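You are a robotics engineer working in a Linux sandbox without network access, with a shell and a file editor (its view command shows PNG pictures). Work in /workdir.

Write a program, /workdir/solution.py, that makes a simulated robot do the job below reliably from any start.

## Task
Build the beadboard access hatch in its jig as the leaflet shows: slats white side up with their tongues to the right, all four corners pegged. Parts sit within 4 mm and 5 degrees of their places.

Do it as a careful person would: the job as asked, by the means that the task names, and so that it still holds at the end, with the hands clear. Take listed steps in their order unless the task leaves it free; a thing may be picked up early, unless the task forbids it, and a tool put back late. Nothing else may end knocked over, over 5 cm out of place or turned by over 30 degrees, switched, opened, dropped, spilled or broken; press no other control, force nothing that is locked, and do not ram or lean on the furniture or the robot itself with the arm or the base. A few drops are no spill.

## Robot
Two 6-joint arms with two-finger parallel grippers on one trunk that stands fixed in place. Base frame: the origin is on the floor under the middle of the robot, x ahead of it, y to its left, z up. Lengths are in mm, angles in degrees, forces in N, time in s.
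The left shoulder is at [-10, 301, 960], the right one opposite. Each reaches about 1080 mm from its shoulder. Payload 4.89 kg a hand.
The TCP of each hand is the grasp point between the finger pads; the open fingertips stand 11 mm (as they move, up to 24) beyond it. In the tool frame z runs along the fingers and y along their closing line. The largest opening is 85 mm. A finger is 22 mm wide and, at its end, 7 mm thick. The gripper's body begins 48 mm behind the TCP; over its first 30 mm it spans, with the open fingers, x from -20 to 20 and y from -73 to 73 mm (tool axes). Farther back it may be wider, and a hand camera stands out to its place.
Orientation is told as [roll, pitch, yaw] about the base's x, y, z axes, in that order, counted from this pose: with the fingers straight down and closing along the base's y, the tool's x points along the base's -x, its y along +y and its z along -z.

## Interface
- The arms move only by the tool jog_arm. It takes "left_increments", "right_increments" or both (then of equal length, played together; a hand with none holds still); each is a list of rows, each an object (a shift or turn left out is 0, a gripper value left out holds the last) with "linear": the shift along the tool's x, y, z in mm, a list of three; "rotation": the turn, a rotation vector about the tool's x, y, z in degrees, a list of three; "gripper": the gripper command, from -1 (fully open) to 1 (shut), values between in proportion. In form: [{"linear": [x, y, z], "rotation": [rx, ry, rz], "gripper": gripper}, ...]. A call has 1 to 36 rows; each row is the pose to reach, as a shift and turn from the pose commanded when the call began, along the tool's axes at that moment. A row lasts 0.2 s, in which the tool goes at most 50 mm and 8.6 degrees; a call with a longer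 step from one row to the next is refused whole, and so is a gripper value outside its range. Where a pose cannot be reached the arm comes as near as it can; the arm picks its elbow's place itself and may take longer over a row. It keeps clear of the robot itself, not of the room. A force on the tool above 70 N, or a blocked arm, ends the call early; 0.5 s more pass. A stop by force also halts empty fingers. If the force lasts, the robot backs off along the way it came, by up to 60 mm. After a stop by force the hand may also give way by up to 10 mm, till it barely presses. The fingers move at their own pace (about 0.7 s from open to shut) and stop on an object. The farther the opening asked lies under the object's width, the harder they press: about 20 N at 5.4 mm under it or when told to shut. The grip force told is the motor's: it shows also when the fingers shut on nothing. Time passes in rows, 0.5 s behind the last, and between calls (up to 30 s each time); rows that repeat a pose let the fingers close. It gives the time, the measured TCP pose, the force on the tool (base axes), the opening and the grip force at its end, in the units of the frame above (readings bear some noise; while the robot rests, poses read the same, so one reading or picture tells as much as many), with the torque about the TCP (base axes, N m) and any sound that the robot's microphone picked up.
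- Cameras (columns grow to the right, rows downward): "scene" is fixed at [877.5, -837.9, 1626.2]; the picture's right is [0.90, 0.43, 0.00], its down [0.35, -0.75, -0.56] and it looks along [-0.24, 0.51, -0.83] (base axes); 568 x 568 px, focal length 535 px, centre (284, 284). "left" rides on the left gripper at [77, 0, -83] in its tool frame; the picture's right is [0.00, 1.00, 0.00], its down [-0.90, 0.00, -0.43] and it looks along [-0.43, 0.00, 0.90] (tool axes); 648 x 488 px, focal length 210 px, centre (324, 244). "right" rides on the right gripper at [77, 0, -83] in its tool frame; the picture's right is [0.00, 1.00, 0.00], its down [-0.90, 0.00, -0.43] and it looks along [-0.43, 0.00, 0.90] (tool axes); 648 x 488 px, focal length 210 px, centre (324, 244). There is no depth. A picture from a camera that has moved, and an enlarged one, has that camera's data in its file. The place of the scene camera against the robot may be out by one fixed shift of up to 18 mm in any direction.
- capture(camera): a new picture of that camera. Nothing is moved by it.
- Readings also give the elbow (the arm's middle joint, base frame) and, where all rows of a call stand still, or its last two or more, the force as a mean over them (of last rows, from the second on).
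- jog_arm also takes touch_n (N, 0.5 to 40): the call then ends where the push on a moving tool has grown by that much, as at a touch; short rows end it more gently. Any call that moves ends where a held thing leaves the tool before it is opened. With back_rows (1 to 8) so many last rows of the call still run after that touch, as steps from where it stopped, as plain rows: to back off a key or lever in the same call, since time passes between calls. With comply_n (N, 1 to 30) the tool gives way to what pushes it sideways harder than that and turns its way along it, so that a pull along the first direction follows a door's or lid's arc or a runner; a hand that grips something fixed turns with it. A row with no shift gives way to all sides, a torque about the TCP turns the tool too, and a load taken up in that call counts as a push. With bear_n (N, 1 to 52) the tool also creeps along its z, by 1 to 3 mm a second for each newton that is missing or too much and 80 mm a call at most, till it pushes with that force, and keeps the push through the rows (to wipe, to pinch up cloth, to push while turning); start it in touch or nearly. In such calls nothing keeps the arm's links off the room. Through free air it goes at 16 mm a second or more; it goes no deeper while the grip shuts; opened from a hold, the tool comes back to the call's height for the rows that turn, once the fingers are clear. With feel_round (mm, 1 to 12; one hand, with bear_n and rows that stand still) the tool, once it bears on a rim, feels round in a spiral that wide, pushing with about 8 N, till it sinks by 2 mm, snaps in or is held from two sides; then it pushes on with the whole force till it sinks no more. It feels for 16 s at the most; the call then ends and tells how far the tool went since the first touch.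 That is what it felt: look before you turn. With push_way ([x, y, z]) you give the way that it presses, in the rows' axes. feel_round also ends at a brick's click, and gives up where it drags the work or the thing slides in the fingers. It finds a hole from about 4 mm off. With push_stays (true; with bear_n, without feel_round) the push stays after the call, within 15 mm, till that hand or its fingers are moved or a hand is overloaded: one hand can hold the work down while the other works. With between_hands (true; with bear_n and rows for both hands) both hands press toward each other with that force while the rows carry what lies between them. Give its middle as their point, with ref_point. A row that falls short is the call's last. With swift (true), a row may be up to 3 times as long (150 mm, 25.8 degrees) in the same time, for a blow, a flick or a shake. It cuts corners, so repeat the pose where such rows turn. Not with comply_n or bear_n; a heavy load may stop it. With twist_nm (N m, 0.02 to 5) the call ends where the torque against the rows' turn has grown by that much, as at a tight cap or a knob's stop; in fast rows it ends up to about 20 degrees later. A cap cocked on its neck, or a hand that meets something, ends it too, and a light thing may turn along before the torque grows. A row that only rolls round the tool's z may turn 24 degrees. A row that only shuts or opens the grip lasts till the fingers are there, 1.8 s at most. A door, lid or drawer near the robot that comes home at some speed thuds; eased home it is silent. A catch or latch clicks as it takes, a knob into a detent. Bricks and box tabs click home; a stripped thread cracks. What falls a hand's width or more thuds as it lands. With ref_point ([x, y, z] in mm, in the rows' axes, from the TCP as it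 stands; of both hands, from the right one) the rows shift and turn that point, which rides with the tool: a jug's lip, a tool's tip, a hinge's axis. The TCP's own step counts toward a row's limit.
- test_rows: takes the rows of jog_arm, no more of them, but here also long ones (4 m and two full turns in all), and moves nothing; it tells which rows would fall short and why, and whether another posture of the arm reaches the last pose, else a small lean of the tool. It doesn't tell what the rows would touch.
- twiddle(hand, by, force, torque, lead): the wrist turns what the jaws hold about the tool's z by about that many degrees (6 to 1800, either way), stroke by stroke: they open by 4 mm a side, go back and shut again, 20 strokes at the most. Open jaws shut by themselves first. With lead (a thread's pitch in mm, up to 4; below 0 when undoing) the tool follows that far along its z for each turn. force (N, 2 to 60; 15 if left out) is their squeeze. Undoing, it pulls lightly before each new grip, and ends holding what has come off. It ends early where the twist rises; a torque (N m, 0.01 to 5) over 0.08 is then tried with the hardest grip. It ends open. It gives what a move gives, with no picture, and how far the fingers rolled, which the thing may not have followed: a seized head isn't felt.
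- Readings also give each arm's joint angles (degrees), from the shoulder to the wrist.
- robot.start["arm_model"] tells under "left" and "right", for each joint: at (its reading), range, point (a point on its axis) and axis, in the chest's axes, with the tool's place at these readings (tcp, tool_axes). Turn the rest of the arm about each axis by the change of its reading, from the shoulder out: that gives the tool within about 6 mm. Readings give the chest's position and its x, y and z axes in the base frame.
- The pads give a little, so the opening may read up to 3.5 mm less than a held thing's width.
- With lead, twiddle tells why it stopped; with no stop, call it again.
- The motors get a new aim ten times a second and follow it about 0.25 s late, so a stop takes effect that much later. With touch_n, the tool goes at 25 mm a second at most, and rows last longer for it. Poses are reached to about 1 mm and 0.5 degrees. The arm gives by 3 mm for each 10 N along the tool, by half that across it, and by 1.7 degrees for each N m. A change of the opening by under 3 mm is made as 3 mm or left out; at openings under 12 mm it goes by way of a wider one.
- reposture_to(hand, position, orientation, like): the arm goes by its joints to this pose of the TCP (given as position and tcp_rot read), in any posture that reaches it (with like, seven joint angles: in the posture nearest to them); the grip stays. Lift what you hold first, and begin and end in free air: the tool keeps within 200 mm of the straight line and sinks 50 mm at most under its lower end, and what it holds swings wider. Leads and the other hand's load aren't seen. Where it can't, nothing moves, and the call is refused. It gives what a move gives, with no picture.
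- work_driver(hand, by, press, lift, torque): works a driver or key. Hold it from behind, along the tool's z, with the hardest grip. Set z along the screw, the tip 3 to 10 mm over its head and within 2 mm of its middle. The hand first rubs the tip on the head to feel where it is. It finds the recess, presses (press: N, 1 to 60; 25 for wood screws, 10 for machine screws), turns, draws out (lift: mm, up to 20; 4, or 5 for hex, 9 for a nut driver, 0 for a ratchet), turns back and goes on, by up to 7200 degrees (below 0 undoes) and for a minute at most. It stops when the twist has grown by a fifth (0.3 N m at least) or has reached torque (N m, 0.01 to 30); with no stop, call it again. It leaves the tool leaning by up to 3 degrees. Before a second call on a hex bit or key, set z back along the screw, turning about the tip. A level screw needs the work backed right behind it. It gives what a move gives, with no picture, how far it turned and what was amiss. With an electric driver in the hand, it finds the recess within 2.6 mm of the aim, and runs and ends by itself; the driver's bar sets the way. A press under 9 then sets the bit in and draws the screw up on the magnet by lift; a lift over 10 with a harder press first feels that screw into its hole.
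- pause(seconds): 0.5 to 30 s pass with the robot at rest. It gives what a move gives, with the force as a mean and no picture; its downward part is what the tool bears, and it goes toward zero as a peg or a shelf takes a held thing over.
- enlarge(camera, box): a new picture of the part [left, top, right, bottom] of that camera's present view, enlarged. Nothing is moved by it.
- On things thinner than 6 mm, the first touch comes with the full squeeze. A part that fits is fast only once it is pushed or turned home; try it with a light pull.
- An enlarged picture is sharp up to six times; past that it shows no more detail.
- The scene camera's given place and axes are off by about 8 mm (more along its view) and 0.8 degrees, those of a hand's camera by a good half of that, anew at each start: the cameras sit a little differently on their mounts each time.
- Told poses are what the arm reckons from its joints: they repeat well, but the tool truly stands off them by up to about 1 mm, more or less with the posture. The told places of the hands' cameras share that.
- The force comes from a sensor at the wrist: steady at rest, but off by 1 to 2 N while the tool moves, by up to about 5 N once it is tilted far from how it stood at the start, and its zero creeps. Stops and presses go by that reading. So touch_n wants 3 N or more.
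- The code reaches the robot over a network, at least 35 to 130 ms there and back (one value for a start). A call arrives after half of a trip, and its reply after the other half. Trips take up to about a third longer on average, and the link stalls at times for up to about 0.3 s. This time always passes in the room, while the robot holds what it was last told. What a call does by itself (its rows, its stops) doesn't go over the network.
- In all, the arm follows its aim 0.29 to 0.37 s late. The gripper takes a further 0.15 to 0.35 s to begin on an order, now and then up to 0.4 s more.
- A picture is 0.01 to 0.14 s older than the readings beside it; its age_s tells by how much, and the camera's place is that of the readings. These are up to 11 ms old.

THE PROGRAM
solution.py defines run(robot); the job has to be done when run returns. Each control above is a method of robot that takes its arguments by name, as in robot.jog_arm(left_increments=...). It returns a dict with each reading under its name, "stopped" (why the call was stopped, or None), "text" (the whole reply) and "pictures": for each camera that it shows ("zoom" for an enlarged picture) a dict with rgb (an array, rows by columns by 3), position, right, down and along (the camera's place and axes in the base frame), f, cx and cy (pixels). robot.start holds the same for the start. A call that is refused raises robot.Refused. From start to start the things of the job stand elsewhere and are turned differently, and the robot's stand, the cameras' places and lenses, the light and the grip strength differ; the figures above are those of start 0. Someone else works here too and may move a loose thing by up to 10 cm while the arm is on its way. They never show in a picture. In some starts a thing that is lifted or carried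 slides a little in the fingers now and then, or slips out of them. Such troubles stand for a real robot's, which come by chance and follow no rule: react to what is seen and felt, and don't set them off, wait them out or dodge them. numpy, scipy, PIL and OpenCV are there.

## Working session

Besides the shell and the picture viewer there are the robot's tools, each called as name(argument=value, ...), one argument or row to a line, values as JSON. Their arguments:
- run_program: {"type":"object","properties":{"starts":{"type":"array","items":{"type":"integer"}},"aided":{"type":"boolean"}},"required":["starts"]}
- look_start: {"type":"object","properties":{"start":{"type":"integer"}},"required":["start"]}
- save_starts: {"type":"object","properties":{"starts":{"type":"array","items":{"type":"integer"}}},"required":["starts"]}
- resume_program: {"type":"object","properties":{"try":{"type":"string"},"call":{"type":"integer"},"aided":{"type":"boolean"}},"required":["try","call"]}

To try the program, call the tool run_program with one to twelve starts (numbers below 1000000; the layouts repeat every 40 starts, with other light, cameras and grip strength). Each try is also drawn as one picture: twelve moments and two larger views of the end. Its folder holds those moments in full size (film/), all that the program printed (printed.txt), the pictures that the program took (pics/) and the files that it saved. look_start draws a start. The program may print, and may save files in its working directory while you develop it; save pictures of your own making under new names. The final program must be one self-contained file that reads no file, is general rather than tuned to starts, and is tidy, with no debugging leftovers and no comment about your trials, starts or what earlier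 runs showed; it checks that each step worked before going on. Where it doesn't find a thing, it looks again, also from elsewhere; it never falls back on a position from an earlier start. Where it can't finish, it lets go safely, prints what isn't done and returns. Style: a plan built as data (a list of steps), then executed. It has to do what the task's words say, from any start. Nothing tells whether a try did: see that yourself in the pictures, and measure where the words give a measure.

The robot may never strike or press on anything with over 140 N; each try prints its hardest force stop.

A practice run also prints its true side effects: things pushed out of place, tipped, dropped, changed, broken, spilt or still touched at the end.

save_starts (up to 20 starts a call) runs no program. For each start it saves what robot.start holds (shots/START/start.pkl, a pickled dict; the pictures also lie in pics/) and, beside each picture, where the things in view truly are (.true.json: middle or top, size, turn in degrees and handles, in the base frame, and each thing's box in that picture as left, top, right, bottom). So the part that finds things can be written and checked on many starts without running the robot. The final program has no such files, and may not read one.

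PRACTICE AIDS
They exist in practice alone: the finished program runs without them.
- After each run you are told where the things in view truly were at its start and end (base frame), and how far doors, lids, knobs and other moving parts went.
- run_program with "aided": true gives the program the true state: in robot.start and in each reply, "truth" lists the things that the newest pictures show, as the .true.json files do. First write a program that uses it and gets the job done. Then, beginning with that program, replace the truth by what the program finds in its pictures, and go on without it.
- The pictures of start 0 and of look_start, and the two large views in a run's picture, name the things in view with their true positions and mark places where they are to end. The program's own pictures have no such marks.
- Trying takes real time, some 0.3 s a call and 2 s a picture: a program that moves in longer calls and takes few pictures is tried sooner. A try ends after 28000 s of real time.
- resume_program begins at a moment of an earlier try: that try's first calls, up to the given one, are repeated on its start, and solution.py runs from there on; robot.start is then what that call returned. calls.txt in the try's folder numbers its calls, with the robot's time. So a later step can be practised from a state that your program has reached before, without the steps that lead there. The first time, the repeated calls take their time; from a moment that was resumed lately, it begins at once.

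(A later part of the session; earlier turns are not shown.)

View /tmp/m.png

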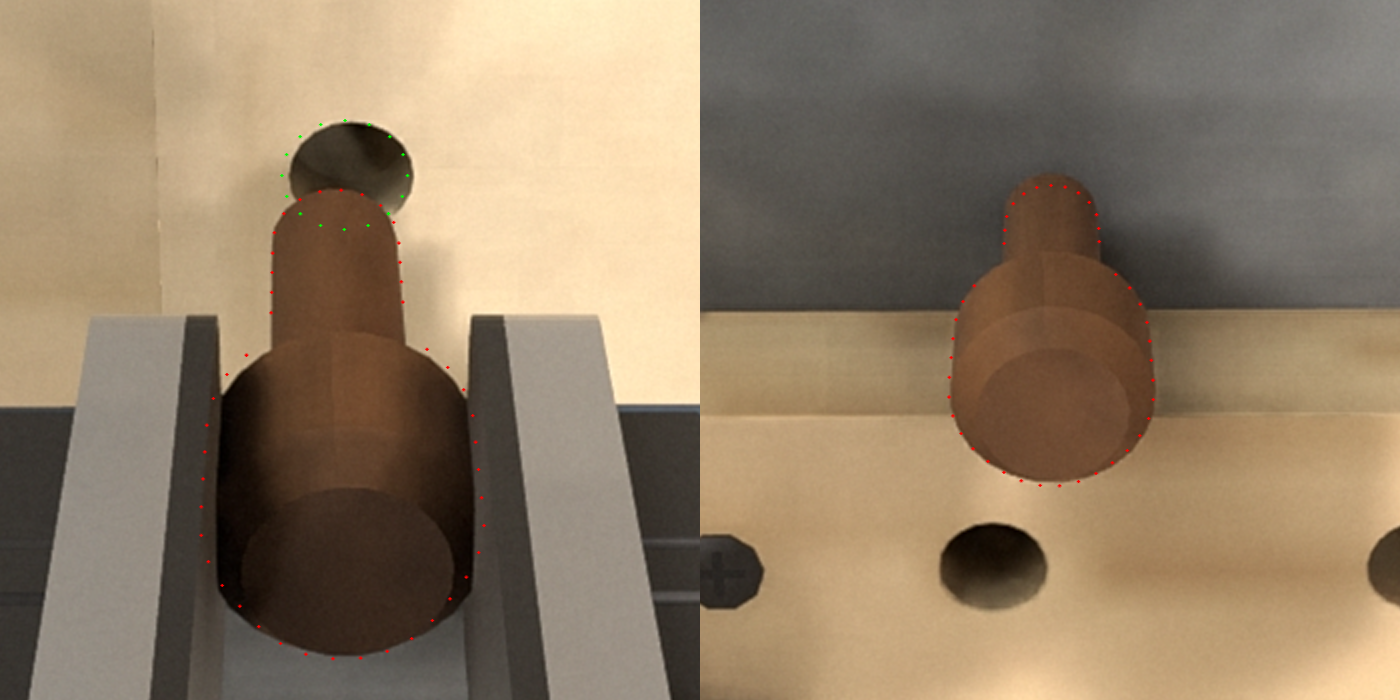

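```bash
cd /workdir && cat dev/build.sh && cat dev/head.py && cat src/a_geometry.py src/b_arm.py
```

```text
#!/bin/bash
cd /workdir; for f in dev/head.py src/[a-z]_*.py; do cat $f; echo; echo; done > solution.py; python3 -c "import ast;ast.parse(open('/workdir/solution.py').read())"
import copy
import pickle
import cv2
import numpy as np
from numpy.lib.stride_tricks import sliding_window_view
from scipy.spatial.transform import Rotation
np.set_printoptions(precision=2, suppress=True, linewidth=200)
class DBG:
    views, lines = [], []
    def view(v):
        DBG.views.append(dict(rgb=v.rgb.astype(np.uint8), f=v.f, centre=v.centre, told=v.told, tool=v.tool, camera=v.camera, clear=v.clear.astype(np.uint8)))
        log("   [pic %d]" % (len(DBG.views) - 1))
    def save(job):
        pickle.dump(dict(views=DBG.views, frame=job.arm.frame, mount=job.hand.mount), open("dbg.pkl", "wb"))
        open("log.txt", "w").write("\n".join(DBG.lines) + "\n")
        DBG.views.clear(); DBG.lines.clear()
def log(*a): DBG.lines.append(" ".join("%.2f" % x if isinstance(x, float) else str(x) for x in a))
def six(T): return np.r_[T[:3, 3], rotation_of(T)]
# ---------------------------------------------------------------- geometry
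# A pose is a 4 x 4 matrix; lengths are in mm and angles in degrees.

FINGERS_DOWN = np.diag([-1.0, 1.0, -1.0, 1.0])


def shift(x=0.0, y=0.0, z=0.0):
    T = np.eye(4)
    T[:3, 3] = x, y, z
    return T


def turn(x=0.0, y=0.0, z=0.0):
    """The pose turned by a rotation vector."""
    T = np.eye(4)
    T[:3, :3] = cv2.Rodrigues(np.radians([x, y, z]).astype(float))[0]
    return T


def nudge(six):
    return shift(*six[:3]) @ turn(*six[3:])


def inverse(T):
    return np.linalg.inv(T)


def apply(T, points):
    return np.asarray(points, float) @ T[:3, :3].T + T[:3, 3]


def rotation_of(T):
    return Rotation.from_matrix(T[:3, :3]).as_rotvec(degrees=True)


def apart(A, B):
    """Distance and angle between two poses."""
    D = inverse(A) @ B
    return np.linalg.norm(D[:3, 3]), np.linalg.norm(rotation_of(D))


def heading(T):
    return np.degrees(np.arctan2(T[1, 0] - T[0, 1], T[0, 0] + T[1, 1]))


def slope(T):
    return np.degrees(np.arccos(min(1.0, abs(T[2, 2]))))


def levelled(T):
    return shift(*T[:3, 3]) @ turn(z=heading(T))


def raised(T, height):
    return shift(z=height) @ T


def at_height(T, z):
    return raised(T, z - T[2, 3])


def hand_at(x, y, z, yaw=0.0, lean=0.0):
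    """A tool pose; at yaw 0 the camera is on the -x side, and a positive lean lifts it."""
    return shift(x, y, z) @ turn(z=yaw) @ turn(y=lean) @ FINGERS_DOWN


def box_corners(x, y, z):
    return np.array([[a, b, c] for a in x for b in y for c in z], float)
# ---------------------------------------------------------------- the arm

class Trouble(Exception):
    """A step did not work out."""


def tip_length(gap):
    """How far the fingertips stand beyond the TCP at this opening."""
    return np.interp(gap, [0, 15, 30, 47, 55, 65, 85], [24.1, 24.5, 23.7, 21.7, 20.3, 17.9, 11.2])


class Arm:
    """One arm. Its poses and forces are told in `frame`, which is at first the base frame."""

    def __init__(self, robot, side):
        self.robot, self.side = robot, side
        self.model = robot.start["arm_model"][side]
        self.frame = np.eye(4)
        self.chest = shift(*robot.start["chest position"])
        self.chest[:3, :3] = np.transpose(robot.start["chest axes"])
        self.read(robot.start)
        self.aim, self.readings = self.pose, 1

    def work_in(self, frame):
        """Goes over to another frame, given in the present one."""
        self.frame = self.frame @ frame
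        self.chest, self.pose, self.aim = (inverse(frame) @ T for T in (self.chest, self.pose, self.aim))

    def read(self, reply):
        side = self.side
        pose = shift(*reply[side + "_position"])
        pose[:3, :3] = Rotation.from_euler("xyz", reply[side + "_tcp_rot"], degrees=True).as_matrix()
        self.pose = inverse(self.frame) @ pose @ FINGERS_DOWN
        self.force = (reply.get(side + "_mean force") or reply[side + "_wrist_force"]) @ self.frame[:3, :3]
        self.moment = reply[side + "_moment"] @ self.frame[:3, :3]
        self.gap, self.squeeze = reply[side + "_finger_gap"], reply[side + "_finger_force"]
        self.stopped = reply["stopped"]

    def forward(self, joints):
        """The tool's pose at these joint angles, and its Jacobian."""
        T, lines = self.chest, []
        for angle, point, axis in zip(joints - self.model["at"], self.model["point"], self.model["axis"]):
            lines.append((apply(T, point), T[:3, :3] @ axis))
            T = T @ shift(*point) @ turn(*np.multiply(axis, angle)) @ shift(*np.negative(point))
        tool = shift(*self.model["tcp"])
        tool[:3, :3] = np.transpose(self.model["tool_axes"])
        T = T @ tool
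        points, axes = np.array(lines).transpose(1, 0, 2)
        return T, np.hstack([np.radians(np.cross(axes, T[:3, 3] - points)), axes]).T

    def reaches(self, target):
        """Whether the arm gets there with a bent elbow and its joints well within their ranges."""
        joints = np.array(self.model["at"], float)
        for _ in range(40):
            T, J = self.forward(joints)
            miss = np.r_[target[:3, 3] - T[:3, 3], rotation_of(target @ inverse(T))]
            if np.abs(miss).max() < 0.3:
                break
            step = np.linalg.solve(J.T @ J + 0.002 * np.eye(len(joints)), J.T @ miss)
            joints += step * min(1.0, 25 / np.abs(step).max())
            joints[3] = max(joints[3], 8.0)
        else:
            return False
        joints[-1] = (joints[-1] + 180) % 360 - 180
        low, high = np.transpose(self.model["range"])
        inside = (joints > low + 6) & (joints < high - 6) | (low == high)
        return bool(inside.all() and joints[3] > 16 and 30 < joints[5] < 150)

    def yaw_of(self, T):
        """The tool's yaw, counted so that the wrist does not pass its end stop."""
        x, y = T[:2, 3] - apply(self.chest, self.model["point"][0])[:2]
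        middle = np.degrees(np.arctan2(y, x) - np.arcsin(min(1.0, 134 / np.hypot(x, y))))
        return (heading(T @ FINGERS_DOWN) - middle + 180) % 360 - 180 + middle

    def between(self, A, B, pace):
        """Poses on the straight way from A to B, at most `pace` mm and 8 degrees apart."""
        yaws = self.yaw_of(A), self.yaw_of(B)
        leans = [turn(z=-yaw) @ shift(*-T[:3, 3]) @ T for yaw, T in zip(yaws, (A, B))]
        lean = rotation_of(inverse(leans[0]) @ leans[1])
        way = B[:3, 3] - A[:3, 3]
        count = int(max(np.linalg.norm(way) / pace, (abs(yaws[1] - yaws[0]) + np.linalg.norm(lean)) / 8)) + 1
        return [shift(*A[:3, 3] + s * way) @ turn(z=yaws[0] + s * (yaws[1] - yaws[0])) @ leans[0] @ turn(*s * lean)
                for s in np.arange(1, count + 1) / count]

    def jog(self, poses, gap=None, **options):
        """One call through these poses; tells whether it ran to its end.

        Rows count from the commanded pose, which the readings show only roughly, so it is tracked as `aim`.
        """
        rows = []
        for T in poses:
            step = inverse(self.aim) @ T
            rows.append({"linear": step[:3, 3].tolist(), "rotation": rotation_of(step).tolist()})
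            if gap is not None:
                rows[-1]["gripper"] = float(np.clip(1 - gap / 42.5, -1, 1))
        self.read(self.robot.jog_arm(**{self.side + "_increments": rows}, **options))
        start, self.aim = self.aim, poses[-1]
        if self.stopped and "touch_n" in options:
            way = (self.aim - start)[:3, 3]
            self.aim = shift(*way * (way @ (self.pose - self.aim)[:3, 3]) / (way @ way + 1e-9)) @ self.aim
            self.readings = min(self.readings, 2)
        distance, angle = apart(self.pose, self.aim)
        if distance > 8 or angle > 4 or "bear_n" in options or self.stopped and "touch_n" not in options:
            self.aim, self.readings = self.pose, 1
        return not self.stopped

    def move(self, *targets, pace=45.0, gap=None, **options):
        """Goes straight from target to target; tells whether it arrived without a stop."""
        poses = [self.aim]
        for target in targets:
            poses += self.between(poses[-1], target, pace)
        poses = poses[1:] + poses[-1:]
        while len(poses) > 36:
            if not self.jog(poses[:30], gap, **options):
                return False
            poses = poses[30:]
        return self.jog(poses, gap, **options)

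    def fly(self, *targets, **options):
        """A move through free air, after which the reading also corrects the tracked aim."""
        if not self.move(*targets, **options):
            raise Trouble("the hand was stopped on its way: " + str(self.stopped))
        self.readings = min(self.readings + 1, 6)
        miss = inverse(self.aim) @ self.pose
        self.aim = self.aim @ nudge(np.r_[miss[:3, 3], rotation_of(miss)] / self.readings)

    def touches(self, target, force=4.0, pace=2.0):
        """Goes slowly and straight toward the target; tells whether it met something first."""
        return not self.move(target, pace=pace, touch_n=force)

    def line_up(self, target):
        """Goes to the target; as the arm moves in small jumps, it tries along x till y is right."""
        for along in (0.0, 0.8, -0.8, 1.6):
            self.fly(shift(along) @ target)
            if abs(self.pose[1, 3] - target[1, 3]) < 0.35:
                break

    def open_to(self, gap):
        self.jog([self.aim] * 3, gap)
```

```bash
cd /workdir && cat src/c_view.py src/d_things.py
```

```text
# ---------------------------------------------------------------- pictures

BRIGHT = np.array([1.0, 1.0, 1.0]) / 3
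BLUE = np.array([-1.0, 0.0, 1.0])
RED = np.array([1.5, -2.0, 0.0])
GAMMA = 2.2
CAMERA_ON_TOOL = np.array([77.0, 0.0, -83.0])


class View:
    """A picture of the hand's camera, with the camera's pose and what the fingers hide."""

    def __init__(self, picture, tool, gap, frame=np.eye(4), mount=np.eye(4)):
        self.rgb = np.asarray(picture["rgb"], np.float32)
        self.light = self.rgb ** GAMMA
        self.f, self.centre = picture["f"], np.array([picture["cx"], picture["cy"]])
        self.told = shift(*apply(tool, CAMERA_ON_TOOL))
        self.told[:3, :3] = frame[:3, :3].T @ np.transpose([picture["right"], picture["down"], picture["along"]])
        self.tool, self.camera = tool, self.told @ mount
        self.clear = np.ones(self.rgb.shape[:2], np.float32)
        self.clear[[0, -1], :] = self.clear[:, [0, -1]] = 0
        tip, half = tip_length(gap), gap / 2
        for side in (-1, 1):
            pad = box_corners((-12, 12.5), (side * (half - 1), side * (half + 10)), (tip - 40, tip + 1))
            knuckle = box_corners((-14, 15), (side * (half - 1), side * (half + 27)), (tip - 50, tip - 33))
            root = box_corners((-20, 21), (side * 3, side * 76), (-68, -62))
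            self.hide(apply(tool, pad))
            self.hide(apply(tool, np.vstack([knuckle, root])))
        self.hide(apply(tool, box_corners((-20, 20), (-76, 76), (-68, -50))))

    def hide(self, corners):
        hull = cv2.convexHull(np.round(self.project(corners)).clip(-9999, 9999).astype(np.int32))
        cv2.fillConvexPoly(self.clear, hull, 0.0)

    def without(self, boxes):
        """The same view with what these boxes cover left out."""
        view = copy.copy(self)
        view.clear = self.clear.copy()
        for corners in boxes:
            view.hide(corners)
        return view

    def project(self, points, camera=None):
        camera = self.camera if camera is None else camera
        q = (np.asarray(points, float) - camera[:3, 3]) @ camera[:3, :3]
        return q[..., :2] / np.maximum(q[..., 2:], 1e-3) * self.f + self.centre

    def on_level(self, pixel, z):
        """Where the ray of a pixel meets the height z."""
        ray = self.camera[:3, :3] @ np.r_[(np.asarray(pixel) - self.centre) / self.f, 1.0]
        return self.camera[:3, 3] + ray * (z - self.camera[2, 3]) / min(ray[2], -0.05)

    def read(self, layer, pixels):
        grid = (pixels - 0.5).clip(-9, 9999).astype(np.float32)
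        grid = grid.reshape(-1, pixels.shape[-2], 2)
        values = cv2.remap(layer, grid[..., 0], grid[..., 1], cv2.INTER_LINEAR)
        return values.reshape(pixels.shape[:-1] + layer.shape[2:])

    def colours(self, points):
        """The colours at these points, and which of them are in sight."""
        pixels = self.project(points)
        return self.read(self.rgb, pixels), self.read(self.clear, pixels) > 0.99


class Outline:
    """Points along a thing's edges, each with the colour that drops across it outward."""

    def __init__(self):
        self.rows = []

    def line(self, a, b, profile, colour=BRIGHT, spacing=4.0):
        """An edge with the thing on its left; the outermost (offset, z) of the profile is what shows."""
        a, b = np.array(a, float), np.array(b, float)
        length = np.linalg.norm(b - a)
        along = (b - a) / length
        out = np.array([along[1], -along[0]])
        profile = (list(profile) * 3)[:3]
        for s in np.linspace(2.5, length - 2.5, max(2, int(length / spacing))):
            choices = [[*a + along * s + out * offset, z] for offset, z in profile]
            self.rows.append((choices, [*along, 0], [*out, 0], colour, False))
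        return self

    def polygon(self, corners, profile, colour=BRIGHT, spacing=4.0):
        for a, b in zip(corners, corners[1:] + corners[:1]):
            self.line(a, b, profile, colour, spacing)
        return self

    def hole(self, centre, radius, colour=BRIGHT):
        for angle in np.linspace(0, 2 * np.pi, 16, endpoint=False):
            out = -np.array([np.cos(angle), np.sin(angle), 0])
            self.rows.append(([centre - radius * out] * 3, [-out[1], out[0], 0], out, colour, True))
        return self

    def done(self):
        self.choices, self.along, self.out, self.colour, self.small = (np.array(c) for c in zip(*self.rows))
        return self

    def facing(self, view, pose, reach):
        """The edge points as the view has them: place on the thing, outward direction in the picture, colour."""
        pixels = view.project(apply(pose, self.choices))
        along = view.project(apply(pose, self.choices[:, 0] + self.along)) - pixels[:, 0]
        out = view.project(apply(pose, self.choices[:, 0] + self.out)) - pixels[:, 0]
        normal = along[:, ::-1] * [1, -1] / (np.linalg.norm(along, axis=1, keepdims=True) + 1e-9)
        normal *= np.sign((normal * out).sum(1, keepdims=True))
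        outermost = np.einsum("nkc,nc->nk", pixels, normal).argmax(1)
        use = ~self.small | (reach <= 3.0)
        return self.choices[np.arange(len(normal)), outermost][use], normal[use], self.colour[use]


def edges_near(view, outline, pose, reach):
    """Looks across the outline for its edges, up to `reach` mm either way.

    Gives the points on the thing, the directions, the pixels found, the strengths and the pixels per mm.
    """
    points, normal, colour = outline.facing(view, pose, reach)
    scale = view.f / max(40.0, (inverse(view.camera) @ pose)[2, 3])
    span = int(2 * max(1.5, reach * scale))
    width = min(max(2, span // 2), 8)
    span += width + 1
    offsets = np.arange(-span, span + 1) / 2
    pixels = view.project(apply(pose, points))
    across = pixels[:, None] + offsets[None, :, None] * normal[:, None]
    clear = sliding_window_view(view.read(view.clear, across), 2 * width + 1, axis=1).min(2) > 0.99
    seen = clear[:, np.abs(offsets[width:-width]) <= 1].all(1)
    points, normal, colour, pixels, across, clear = (a[seen] for a in (points, normal, colour, pixels, across, clear))
    if not len(points):
        return points, normal, pixels, np.zeros(0), scale
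    beside = normal[:, None, ::-1] * [1, -1]
    linear = reach <= 3 and colour.min() > 0  # in linear light, blur does not move a bright thing's edge
    colours = sum(view.read(view.light if linear else view.rgb, across + s * beside) for s in (-1, 0, 1)) / 3
    if linear:
        colours /= GAMMA * (colours.mean((1, 2), keepdims=True) + 200) ** (1 - 1 / GAMMA)
    levels = np.einsum("nkc,nc->nk", colours, colour)
    kernel = np.sign(np.arange(width, -width - 1, -1)) / width
    drop = sliding_window_view(levels, len(kernel), axis=1) @ kernel * clear
    offsets = offsets[width:-width]
    best = (drop * np.exp(-0.5 * (offsets / offsets[-1]) ** 2)).argmax(1).clip(1, len(offsets) - 2)
    rows = np.arange(len(best))
    before, peak, after = (drop[rows, best + k] for k in (-1, 0, 1))
    fine = ((before - after) / np.minimum(before - 2 * peak + after, -1e-6) / 4).clip(-0.5, 0.5)
    return points, normal, pixels + (offsets[best] + fine)[:, None] * normal, peak, scale


def fit(outline, views, place, spread, reaches, mount=None):
    """Fits numbers, each expected within its `spread` of zero, so that the outline lies on the pictures' edges.

    `place` makes the thing's pose from the numbers and `mount` the camera's seat, if that is sought too.
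    Gives the numbers and the share of the edge points in sight that lie on an edge.
    """
    spread = np.array(spread, float)
    numbers, support = np.zeros(len(spread)), 0.0
    for reach in reaches:
        found = [edges_near(view, outline, place(numbers), reach) for view in views]
        strengths = np.concatenate([f[3] for f in found])
        if len(strengths) < 12:
            return numbers, 0.0
        usual = max(8.0, np.percentile(strengths, 70))
        weights = (strengths / (0.5 * usual)).clip(0, 1)

        def misses(values):
            pose, parts = place(values), []
            for view, (points, normal, pixels, _, _) in zip(views, found):
                camera = view.told @ mount(values) if mount else None
                parts.append(((view.project(apply(pose, points), camera) - pixels) * normal).sum(1))
            return np.concatenate(parts)

        tolerance = max(0.3, 0.2 * reach * found[0][4])
        for widen in (3.0, 1.5, 1.0, 1.0):
            miss = misses(numbers)
            J = np.transpose([(misses(numbers + step) - miss) / 0.01 for step in 0.01 * np.eye(len(spread))])
            trust = weights / (1 + (miss / (widen * tolerance)) ** 2) ** 2 / (3 * tolerance) ** 2
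            numbers -= np.linalg.solve(J.T @ (J * trust[:, None]) + np.diag(spread ** -2),
                                       J.T @ (trust * miss) + numbers / spread ** 2)
        if mount:
            for view in views:
                view.camera = view.told @ mount(numbers)
        near = np.abs(misses(numbers)) < max(0.7, 0.6 * found[0][4])
        support = np.mean(near & (strengths > max(5.0, 0.2 * usual)))
    return numbers, support


def refine(outline, views, pose, spread, reaches):
    """The pose with which the outline fits the pictures best, and how well it does."""
    numbers, support = fit(outline, views, lambda six: pose @ nudge(six), np.maximum(spread, 1e-3), reaches)
    return pose @ nudge(numbers), support


def best_places(view, layer, z, pattern, yaws, allowed, apart_by, count):
    """Slides and turns a pattern over one layer of a picture, laid out on the level z; gives the best poses.

    The pattern makes a score from `mean(xs, ys)`, the layer's mean over a rectangle in the thing's frame.
    """
    height = view.camera[2, 3] - z
    cell, middle = max(1.5, height / 130), view.on_level(view.centre - [0, 0.25 * view.f], z)
    steps = np.arange(-1.5 * height, 1.5 * height, cell)
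    grid = np.dstack([*np.meshgrid(steps, steps), np.zeros((len(steps),) * 2)])
    layer = np.dstack([layer * view.clear, view.clear]).astype(np.float32)
    peaks = []
    for yaw in yaws:
        points = apply(shift(*middle) @ turn(z=yaw), grid)
        flat = view.read(layer, view.project(points))

        def mean(xs, ys):
            size = [max(1, round((b - a) / cell)) for a, b in (xs, ys)]
            moved = np.float32([[1, 0, -np.mean(xs) / cell], [0, 1, -np.mean(ys) / cell]])
            sums = cv2.warpAffine(cv2.blur(flat, size), moved, flat.shape[1::-1])
            return np.where(sums[..., 1] > 0.25, sums[..., 0] / (sums[..., 1] + 1e-6), np.nan)

        score = np.nan_to_num(pattern(mean)) * allowed(points[..., 0], points[..., 1])
        score = score.astype(np.float32)
        tops = (score > 0) & (score == cv2.dilate(score, np.ones((11, 11))))
        peaks += [(value, yaw, point) for value, point in zip(score[tops], points[tops])]
    poses = []
    for _, yaw, point in sorted(peaks, key=lambda peak: -peak[0])[:40 * len(yaws)]:
        if len(poses) < count and not any((np.abs(apply(inverse(T), point)[:2]) < apart_by).all() for T in poses):
            poses.append(shift(*point) @ turn(z=yaw))
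    return poses


def anywhere(x, y):
    return np.ones(np.shape(x), bool)


def within(x, y, xs, ys):
    return (x > xs[0]) & (x < xs[1]) & (y > ys[0]) & (y < ys[1])
# ---------------------------------------------------------------- the things
# The jig's frame: the origin is on its floor at the middle of the left fence's inner face;
# x is the leaflet's right, y runs toward the leaflet.

BENCH, PLATE_TOP, FENCE_TOP = -12.0, 7.0, 10.0
FENCE_Y, FENCE_END, PLATE_X, PLATE_Y, BASE_END, BASE_Y = 110.5, 197.0, (46.3, 204.0), 63.7, 295.0, 128.0


def jig_outline():
    def chamfered(top):
        return [(0, top - 1), (-1, top), (0, 1)]

    outline = Outline()
    left, right = PLATE_X
    outline.polygon([(left, -PLATE_Y), (right, -PLATE_Y), (right, PLATE_Y), (left, PLATE_Y)], chamfered(PLATE_TOP), BLUE)
    for a, b in (((0, 8 - FENCE_Y), (0, FENCE_Y - 8)), ((FENCE_END, -FENCE_Y), (8, -FENCE_Y)),
                 ((8, FENCE_Y), (FENCE_END, FENCE_Y))):
        outline.line(a, b, chamfered(FENCE_TOP), BLUE)
    for a, b in ((2 - BASE_Y, -FENCE_Y), (FENCE_Y, BASE_Y - 2)):
        outline.line((FENCE_END, a), (FENCE_END, b), chamfered(FENCE_TOP), BLUE, 2.0)
    rim = [(FENCE_END + 8, -BASE_Y), (BASE_END, -BASE_Y), (BASE_END, BASE_Y), (FENCE_END + 8, BASE_Y)]
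    for a, b in zip(rim, rim[1:]):
        outline.line(a, b, [(0, -1), (-1, 0), (0, -11)], -BLUE)
    for centre in box_corners((-9.6, 185.0), (-119.0, 119.0), (10.3,)):
        outline.hole(centre, 3.35, BLUE)
    return outline.done()


JIG = jig_outline()


class Shape:
    """A kind of board. Its frame: the origin under its middle, x along it, the groove or tongue at -y."""

    def __init__(self, name, size, outline, marks, least_mark, grip_height, rests):
        self.name, self.size, self.outline = name, size, outline.done()
        self.marks, self.least_mark = np.array(marks, float), least_mark
        self.grip_height, self.rests = grip_height, rests

    def box(self, pose, margin=0.0):
        x, y, z = self.size
        return apply(pose, box_corners((-x / 2 - margin, x / 2 + margin), (-y / 2 - margin, y / 2 + margin),
                                       (0, z + margin)))

    def marked(self, view, pose):
        """How much darker the thing's holes or bead lines are than the same places across its middle."""
        (dark, seen), (light, also) = (view.colours(apply(pose, self.marks[:, k])) for k in (0, 1))
        seen &= also
        return 1 - dark[seen].sum() / light[seen].sum() if seen.any() else 0.0


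def stile_shape():
    outline = Outline().polygon([(-110, -22.5), (110, -22.5), (110, 22.5), (-110, 22.5)], [(0, 24)])
    holes = [(x, -9.5, 24) for x in (-91.5, 91.5)]
    for hole in holes:
        outline.hole(np.array(hole), 4.2)
    return Shape("stile", (220, 45, 24), outline, [(hole, np.add(hole, (0, 19, 0))) for hole in holes], 0.3, 13.0, (BENCH, 0))


def rail_shape():
    body, tenon = [(0, 24)], [(0, 17)]
    outline = Outline().line((-80, -22.5), (80, -22.5), body).line((80, 22.5), (-80, 22.5), body)
    outline.line((80, -14.5), (105, -14.5), tenon).line((105, 22.5), (80, 22.5), tenon)
    outline.line((-105, -14.5), (-80, -14.5), tenon).line((-80, 22.5), (-105, 22.5), tenon)
    tip = [(0, 16), (-1, 17)]
    outline.line((106, -14.5), (106, 22.5), tip, spacing=3.0).line((-106, 22.5), (-106, -14.5), tip, spacing=3.0)
    outline.line((80, -22.5), (80, -14.5), body).line((-80, -14.5), (-80, -22.5), body)
    holes = [(x, 4, 17) for x in (-93, 93)]
    for hole in holes:
        outline.hole(np.array(hole), 4.3)
    return Shape("rail", (212, 45, 24), outline, [(hole, np.add(hole, (0, -12, 0))) for hole in holes], 0.3, 13.0, (BENCH, 0))


def slat_shape():
    end = [(0, 10)]
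    outline = Outline().line((-72.5, -23.5), (72.5, -23.5), [(0, 6.3), (-5.8, 10)])
    outline.line((72.5, 23.5), (-72.5, 23.5), [(0, 9.2), (-0.8, 10)])
    outline.line((72.5, -17), (72.5, 23), end, spacing=2.0).line((-72.5, 23), (-72.5, -17), end, spacing=2.0)
    beads = [((x, -y, 10), (x, y, 10)) for x in range(-60, 61, 6) for y in (9.5, 15.5, 18.5)]
    return Shape("slat", (145, 47, 10), outline, beads, 0.05, 1.5, (BENCH + 10, BENCH + 3, PLATE_TOP))


def block_shape():
    outline = Outline().polygon([(-85, -15), (85, -15), (85, 15), (-85, 15)], [(0, 17)])
    screws = [((x, 0, 17), (x, 10, 17)) for x in (-76, 76)]
    return Shape("peg block", (170, 30, 17), outline, screws, -1.0, 0.0, (BENCH,))


STILE, RAIL, SLAT, BLOCK = stile_shape(), rail_shape(), slat_shape(), block_shape()
HOLE = Outline().hole(np.zeros(3), 4.2).done()


def rings(*sections):
    angles = np.linspace(0, 2 * np.pi, 32, endpoint=False)
    return np.array([[r * np.cos(a), r * np.sin(a), z] for r, z in sections for a in angles])


class Peg:
    """A peg's silhouette. Its frame: the origin in the middle of its head, z from the tip to the head."""
    name, tip, top = "peg", -26.0, 8.0
    head, shank = rings((7.5, -4), (7.5, 4), (5.5, top)), rings((4, -4), (4, tip + 1.5), (2.8, tip))

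    def hulls(self, view, pose):
        for points in (self.head, self.shank):
            pixels = view.project(apply(pose, points)).astype(np.float32)
            order = cv2.convexHull(pixels, returnPoints=False)[:, 0]
            yield points[order], pixels[order]

    def facing(self, view, pose, reach):
        hulls, places, normals = list(self.hulls(view, pose)), [], []
        for (points, pixels), (_, other) in zip(hulls, hulls[::-1]):
            sides = np.roll(pixels, -1, 0) - pixels
            lengths = np.linalg.norm(sides, axis=1)
            way = np.r_[0, np.cumsum(lengths)]
            for at in np.linspace(0, way[-1], 36, endpoint=False):
                k = np.searchsorted(way, at, "right") - 1
                part = (at - way[k]) / lengths[k]
                if cv2.pointPolygonTest(other, (pixels[k] + part * sides[k]).tolist(), True) < -0.02 * way[-1]:
                    places.append(points[k] + part * (points[(k + 1) % len(points)] - points[k]))
                    normals.append(sides[k, ::-1] * [1, -1] / lengths[k])
        return np.array(places), np.array(normals), np.tile(RED, (len(places), 1))

    def overlap(self, view, blob, pose):
        """How well the silhouette covers a patch of the picture, from 0 to 1."""
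        drawn = np.zeros(blob.shape, np.uint8)
        for _, pixels in self.hulls(view, pose):
            cv2.fillConvexPoly(drawn, np.round(pixels - 0.5).clip(-9999, 9999).astype(np.int32), 1)
        drawn = (drawn > 0) & (view.clear > 0)
        return (drawn & blob).sum() / max(1, (drawn | blob).sum())


PEG = Peg()


# ---------------------------------------------------------------- finding things in a picture

def jig_in(view, z):
    """The jig's pose, told by its blue plate and fences with the brown floor between them."""
    def pattern(mean):
        blue = [mean((-70, 70), (-55, 55)), mean((-140, -126), (-120, 120)),
                mean((-125, 70), (-126, -111)), mean((-125, 70), (111, 126))]
        floor = [mean((-118, -85), (-100, 100)), mean((-110, 70), (-104, -70)),
                 mean((-110, 70), (70, 104)), mean((90, 160), (-120, 120))]
        return np.mean(blue, 0) + np.min(blue, 0) - np.mean(floor, 0) - np.max(floor, 0)

    layer = (view.rgb @ BLUE / (view.rgb @ BRIGHT + 20)).clip(-0.4, 0.4)
    found = [refine(JIG, [view], pose @ shift(x=-125), (15, 15, 10, 0.5, 0.5, 4), (16, 10, 6, 4))
             for pose in best_places(view, layer, z, pattern, range(0, 360, 6), anywhere, (60, 60), 3)]
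    pose, support = max(found, key=lambda f: f[1], default=(None, 0.0))
    return levelled(pose) if support > 0.55 else None


def read_board(view, shapes, rough, spread=(8, 5, 3, 3, 3, 5), reaches=(9, 5, 3, 2)):
    """Which of these shapes lies about there, and which way round: shape, pose and merit."""
    found = []
    for shape in shapes:
        for yaw in (0, 180):
            pose, support = refine(shape.outline, [view], rough @ turn(z=yaw), spread, reaches)
            found.append((shape, pose, support, shape.marked(view, pose)))
    return max(found, key=lambda f: f[2] + 2 * f[3])


def boards_in(view, shapes, allowed):
    """The boards of these like-sized shapes that a picture shows at allowed places, as (shape, pose)."""
    half, side, height = np.multiply(shapes[0].size, (0.5, 0.5, 1))

    def pattern(mean):
        inner = (5 - side, side - 5)
        board = np.min([mean((a * half, b * half), inner) for a, b in ((-0.95, -0.5), (-0.5, 0.5), (0.5, 0.95))], 0)
        sides = [mean((-half, half), ys) for ys in ((-side - 11, -side - 2), (side + 2, side + 11))]
        ends = [mean(xs, inner) for xs in ((-half - 16, -half - 2), (half + 2, half + 16))]
        return board - (2 * np.max(sides, 0) + np.sum(sides, 0) + 2 * np.fmax(*ends)) / 6

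    layer = view.rgb.min(2) if SLAT in shapes else view.rgb @ BRIGHT
    found = []
    for rough in best_places(view, layer, shapes[0].rests[0] + height, pattern, range(0, 180, 4), allowed, (half, 28), 7):
        for along in (0, -14, 14):
            shape, pose, support, marked = read_board(view, shapes, rough @ shift(along, 0, -height))
            if support > 0.66 and marked > shape.least_mark:
                if all(apart(pose, other[1])[0] > 25 for other in found):
                    found.append((shape, pose))
                break
    return found


def redness(colours):
    return np.log((colours[..., 0] + 8) / (colours[..., 1] + 8))


def floor_redness(views, jig):
    """How red the jig's brown floor looks in this light; the pegs are redder."""
    points = apply(jig, box_corners(range(215, 290, 10), range(-110, 111, 10), (0,)))
    return np.median(np.concatenate([redness(colours[seen]) for colours, seen in (v.colours(points) for v in views)]))


def peg_patches(view, floor):
    """Patches of the pegs' colour and size, as (mask, middle pixel)."""
    red = redness(cv2.GaussianBlur(view.rgb, (0, 0), max(0.8, view.f / 500))) > floor + 0.07
    count, labels, stats, middles = cv2.connectedComponentsWithStats((red * view.clear).astype(np.uint8))
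    patches = []
    for k in range(1, count):
        depth = apply(inverse(view.camera), view.on_level(middles[k], 5.0))[2]
        if 45 < stats[k, cv2.CC_STAT_AREA] * (depth / view.f) ** 2 < 900:
            patches.append((labels == k, middles[k] + 0.5))
    return patches


def meeting_point(views, pixels):
    """The point nearest to the rays of these pixels."""
    A, b = np.zeros((3, 3)), np.zeros(3)
    for view, pixel in zip(views, pixels):
        ray = view.on_level(pixel, 0.0) - view.camera[:3, 3]
        across = np.eye(3) - np.outer(ray, ray) / (ray @ ray)
        A, b = A + across, b + across @ view.camera[:3, 3]
    return np.linalg.solve(A, b)


def read_peg(views, near, floor):
    """The pose of the peg that these close views show near a point, or None."""
    patches = [min(peg_patches(view, floor), key=lambda p: np.linalg.norm(p[1] - view.project(near)), default=None)
               for view in views]
    if any(patch is None for patch in patches):
        return None
    middle = meeting_point(views, [pixel for _, pixel in patches])

    def overlap(pose):
        return np.mean([PEG.overlap(view, mask, pose) for view, (mask, _) in zip(views, patches)])

    attitudes = [(0, 0), (0, 180), *((yaw, tilt) for tilt in (25, 55, 85, 120) for yaw in range(0, 360, 24))]
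    guesses = [shift(*middle) @ turn(z=yaw) @ turn(y=tilt) @ shift(z=4) for yaw, tilt in attitudes]
    fits = [refine(PEG, views, guess, (5, 5, 5, 25, 25, 0), (5, 4, 3, 2, 1.2))[0]
            for guess in sorted(guesses, key=overlap)[-4:]]
    pose = max(fits, key=overlap)
    log("  peg read", pose[:3, 3], "axis", pose[:3, 2], "overlap", overlap(pose))
    return pose if overlap(pose) > 0.6 else None
```

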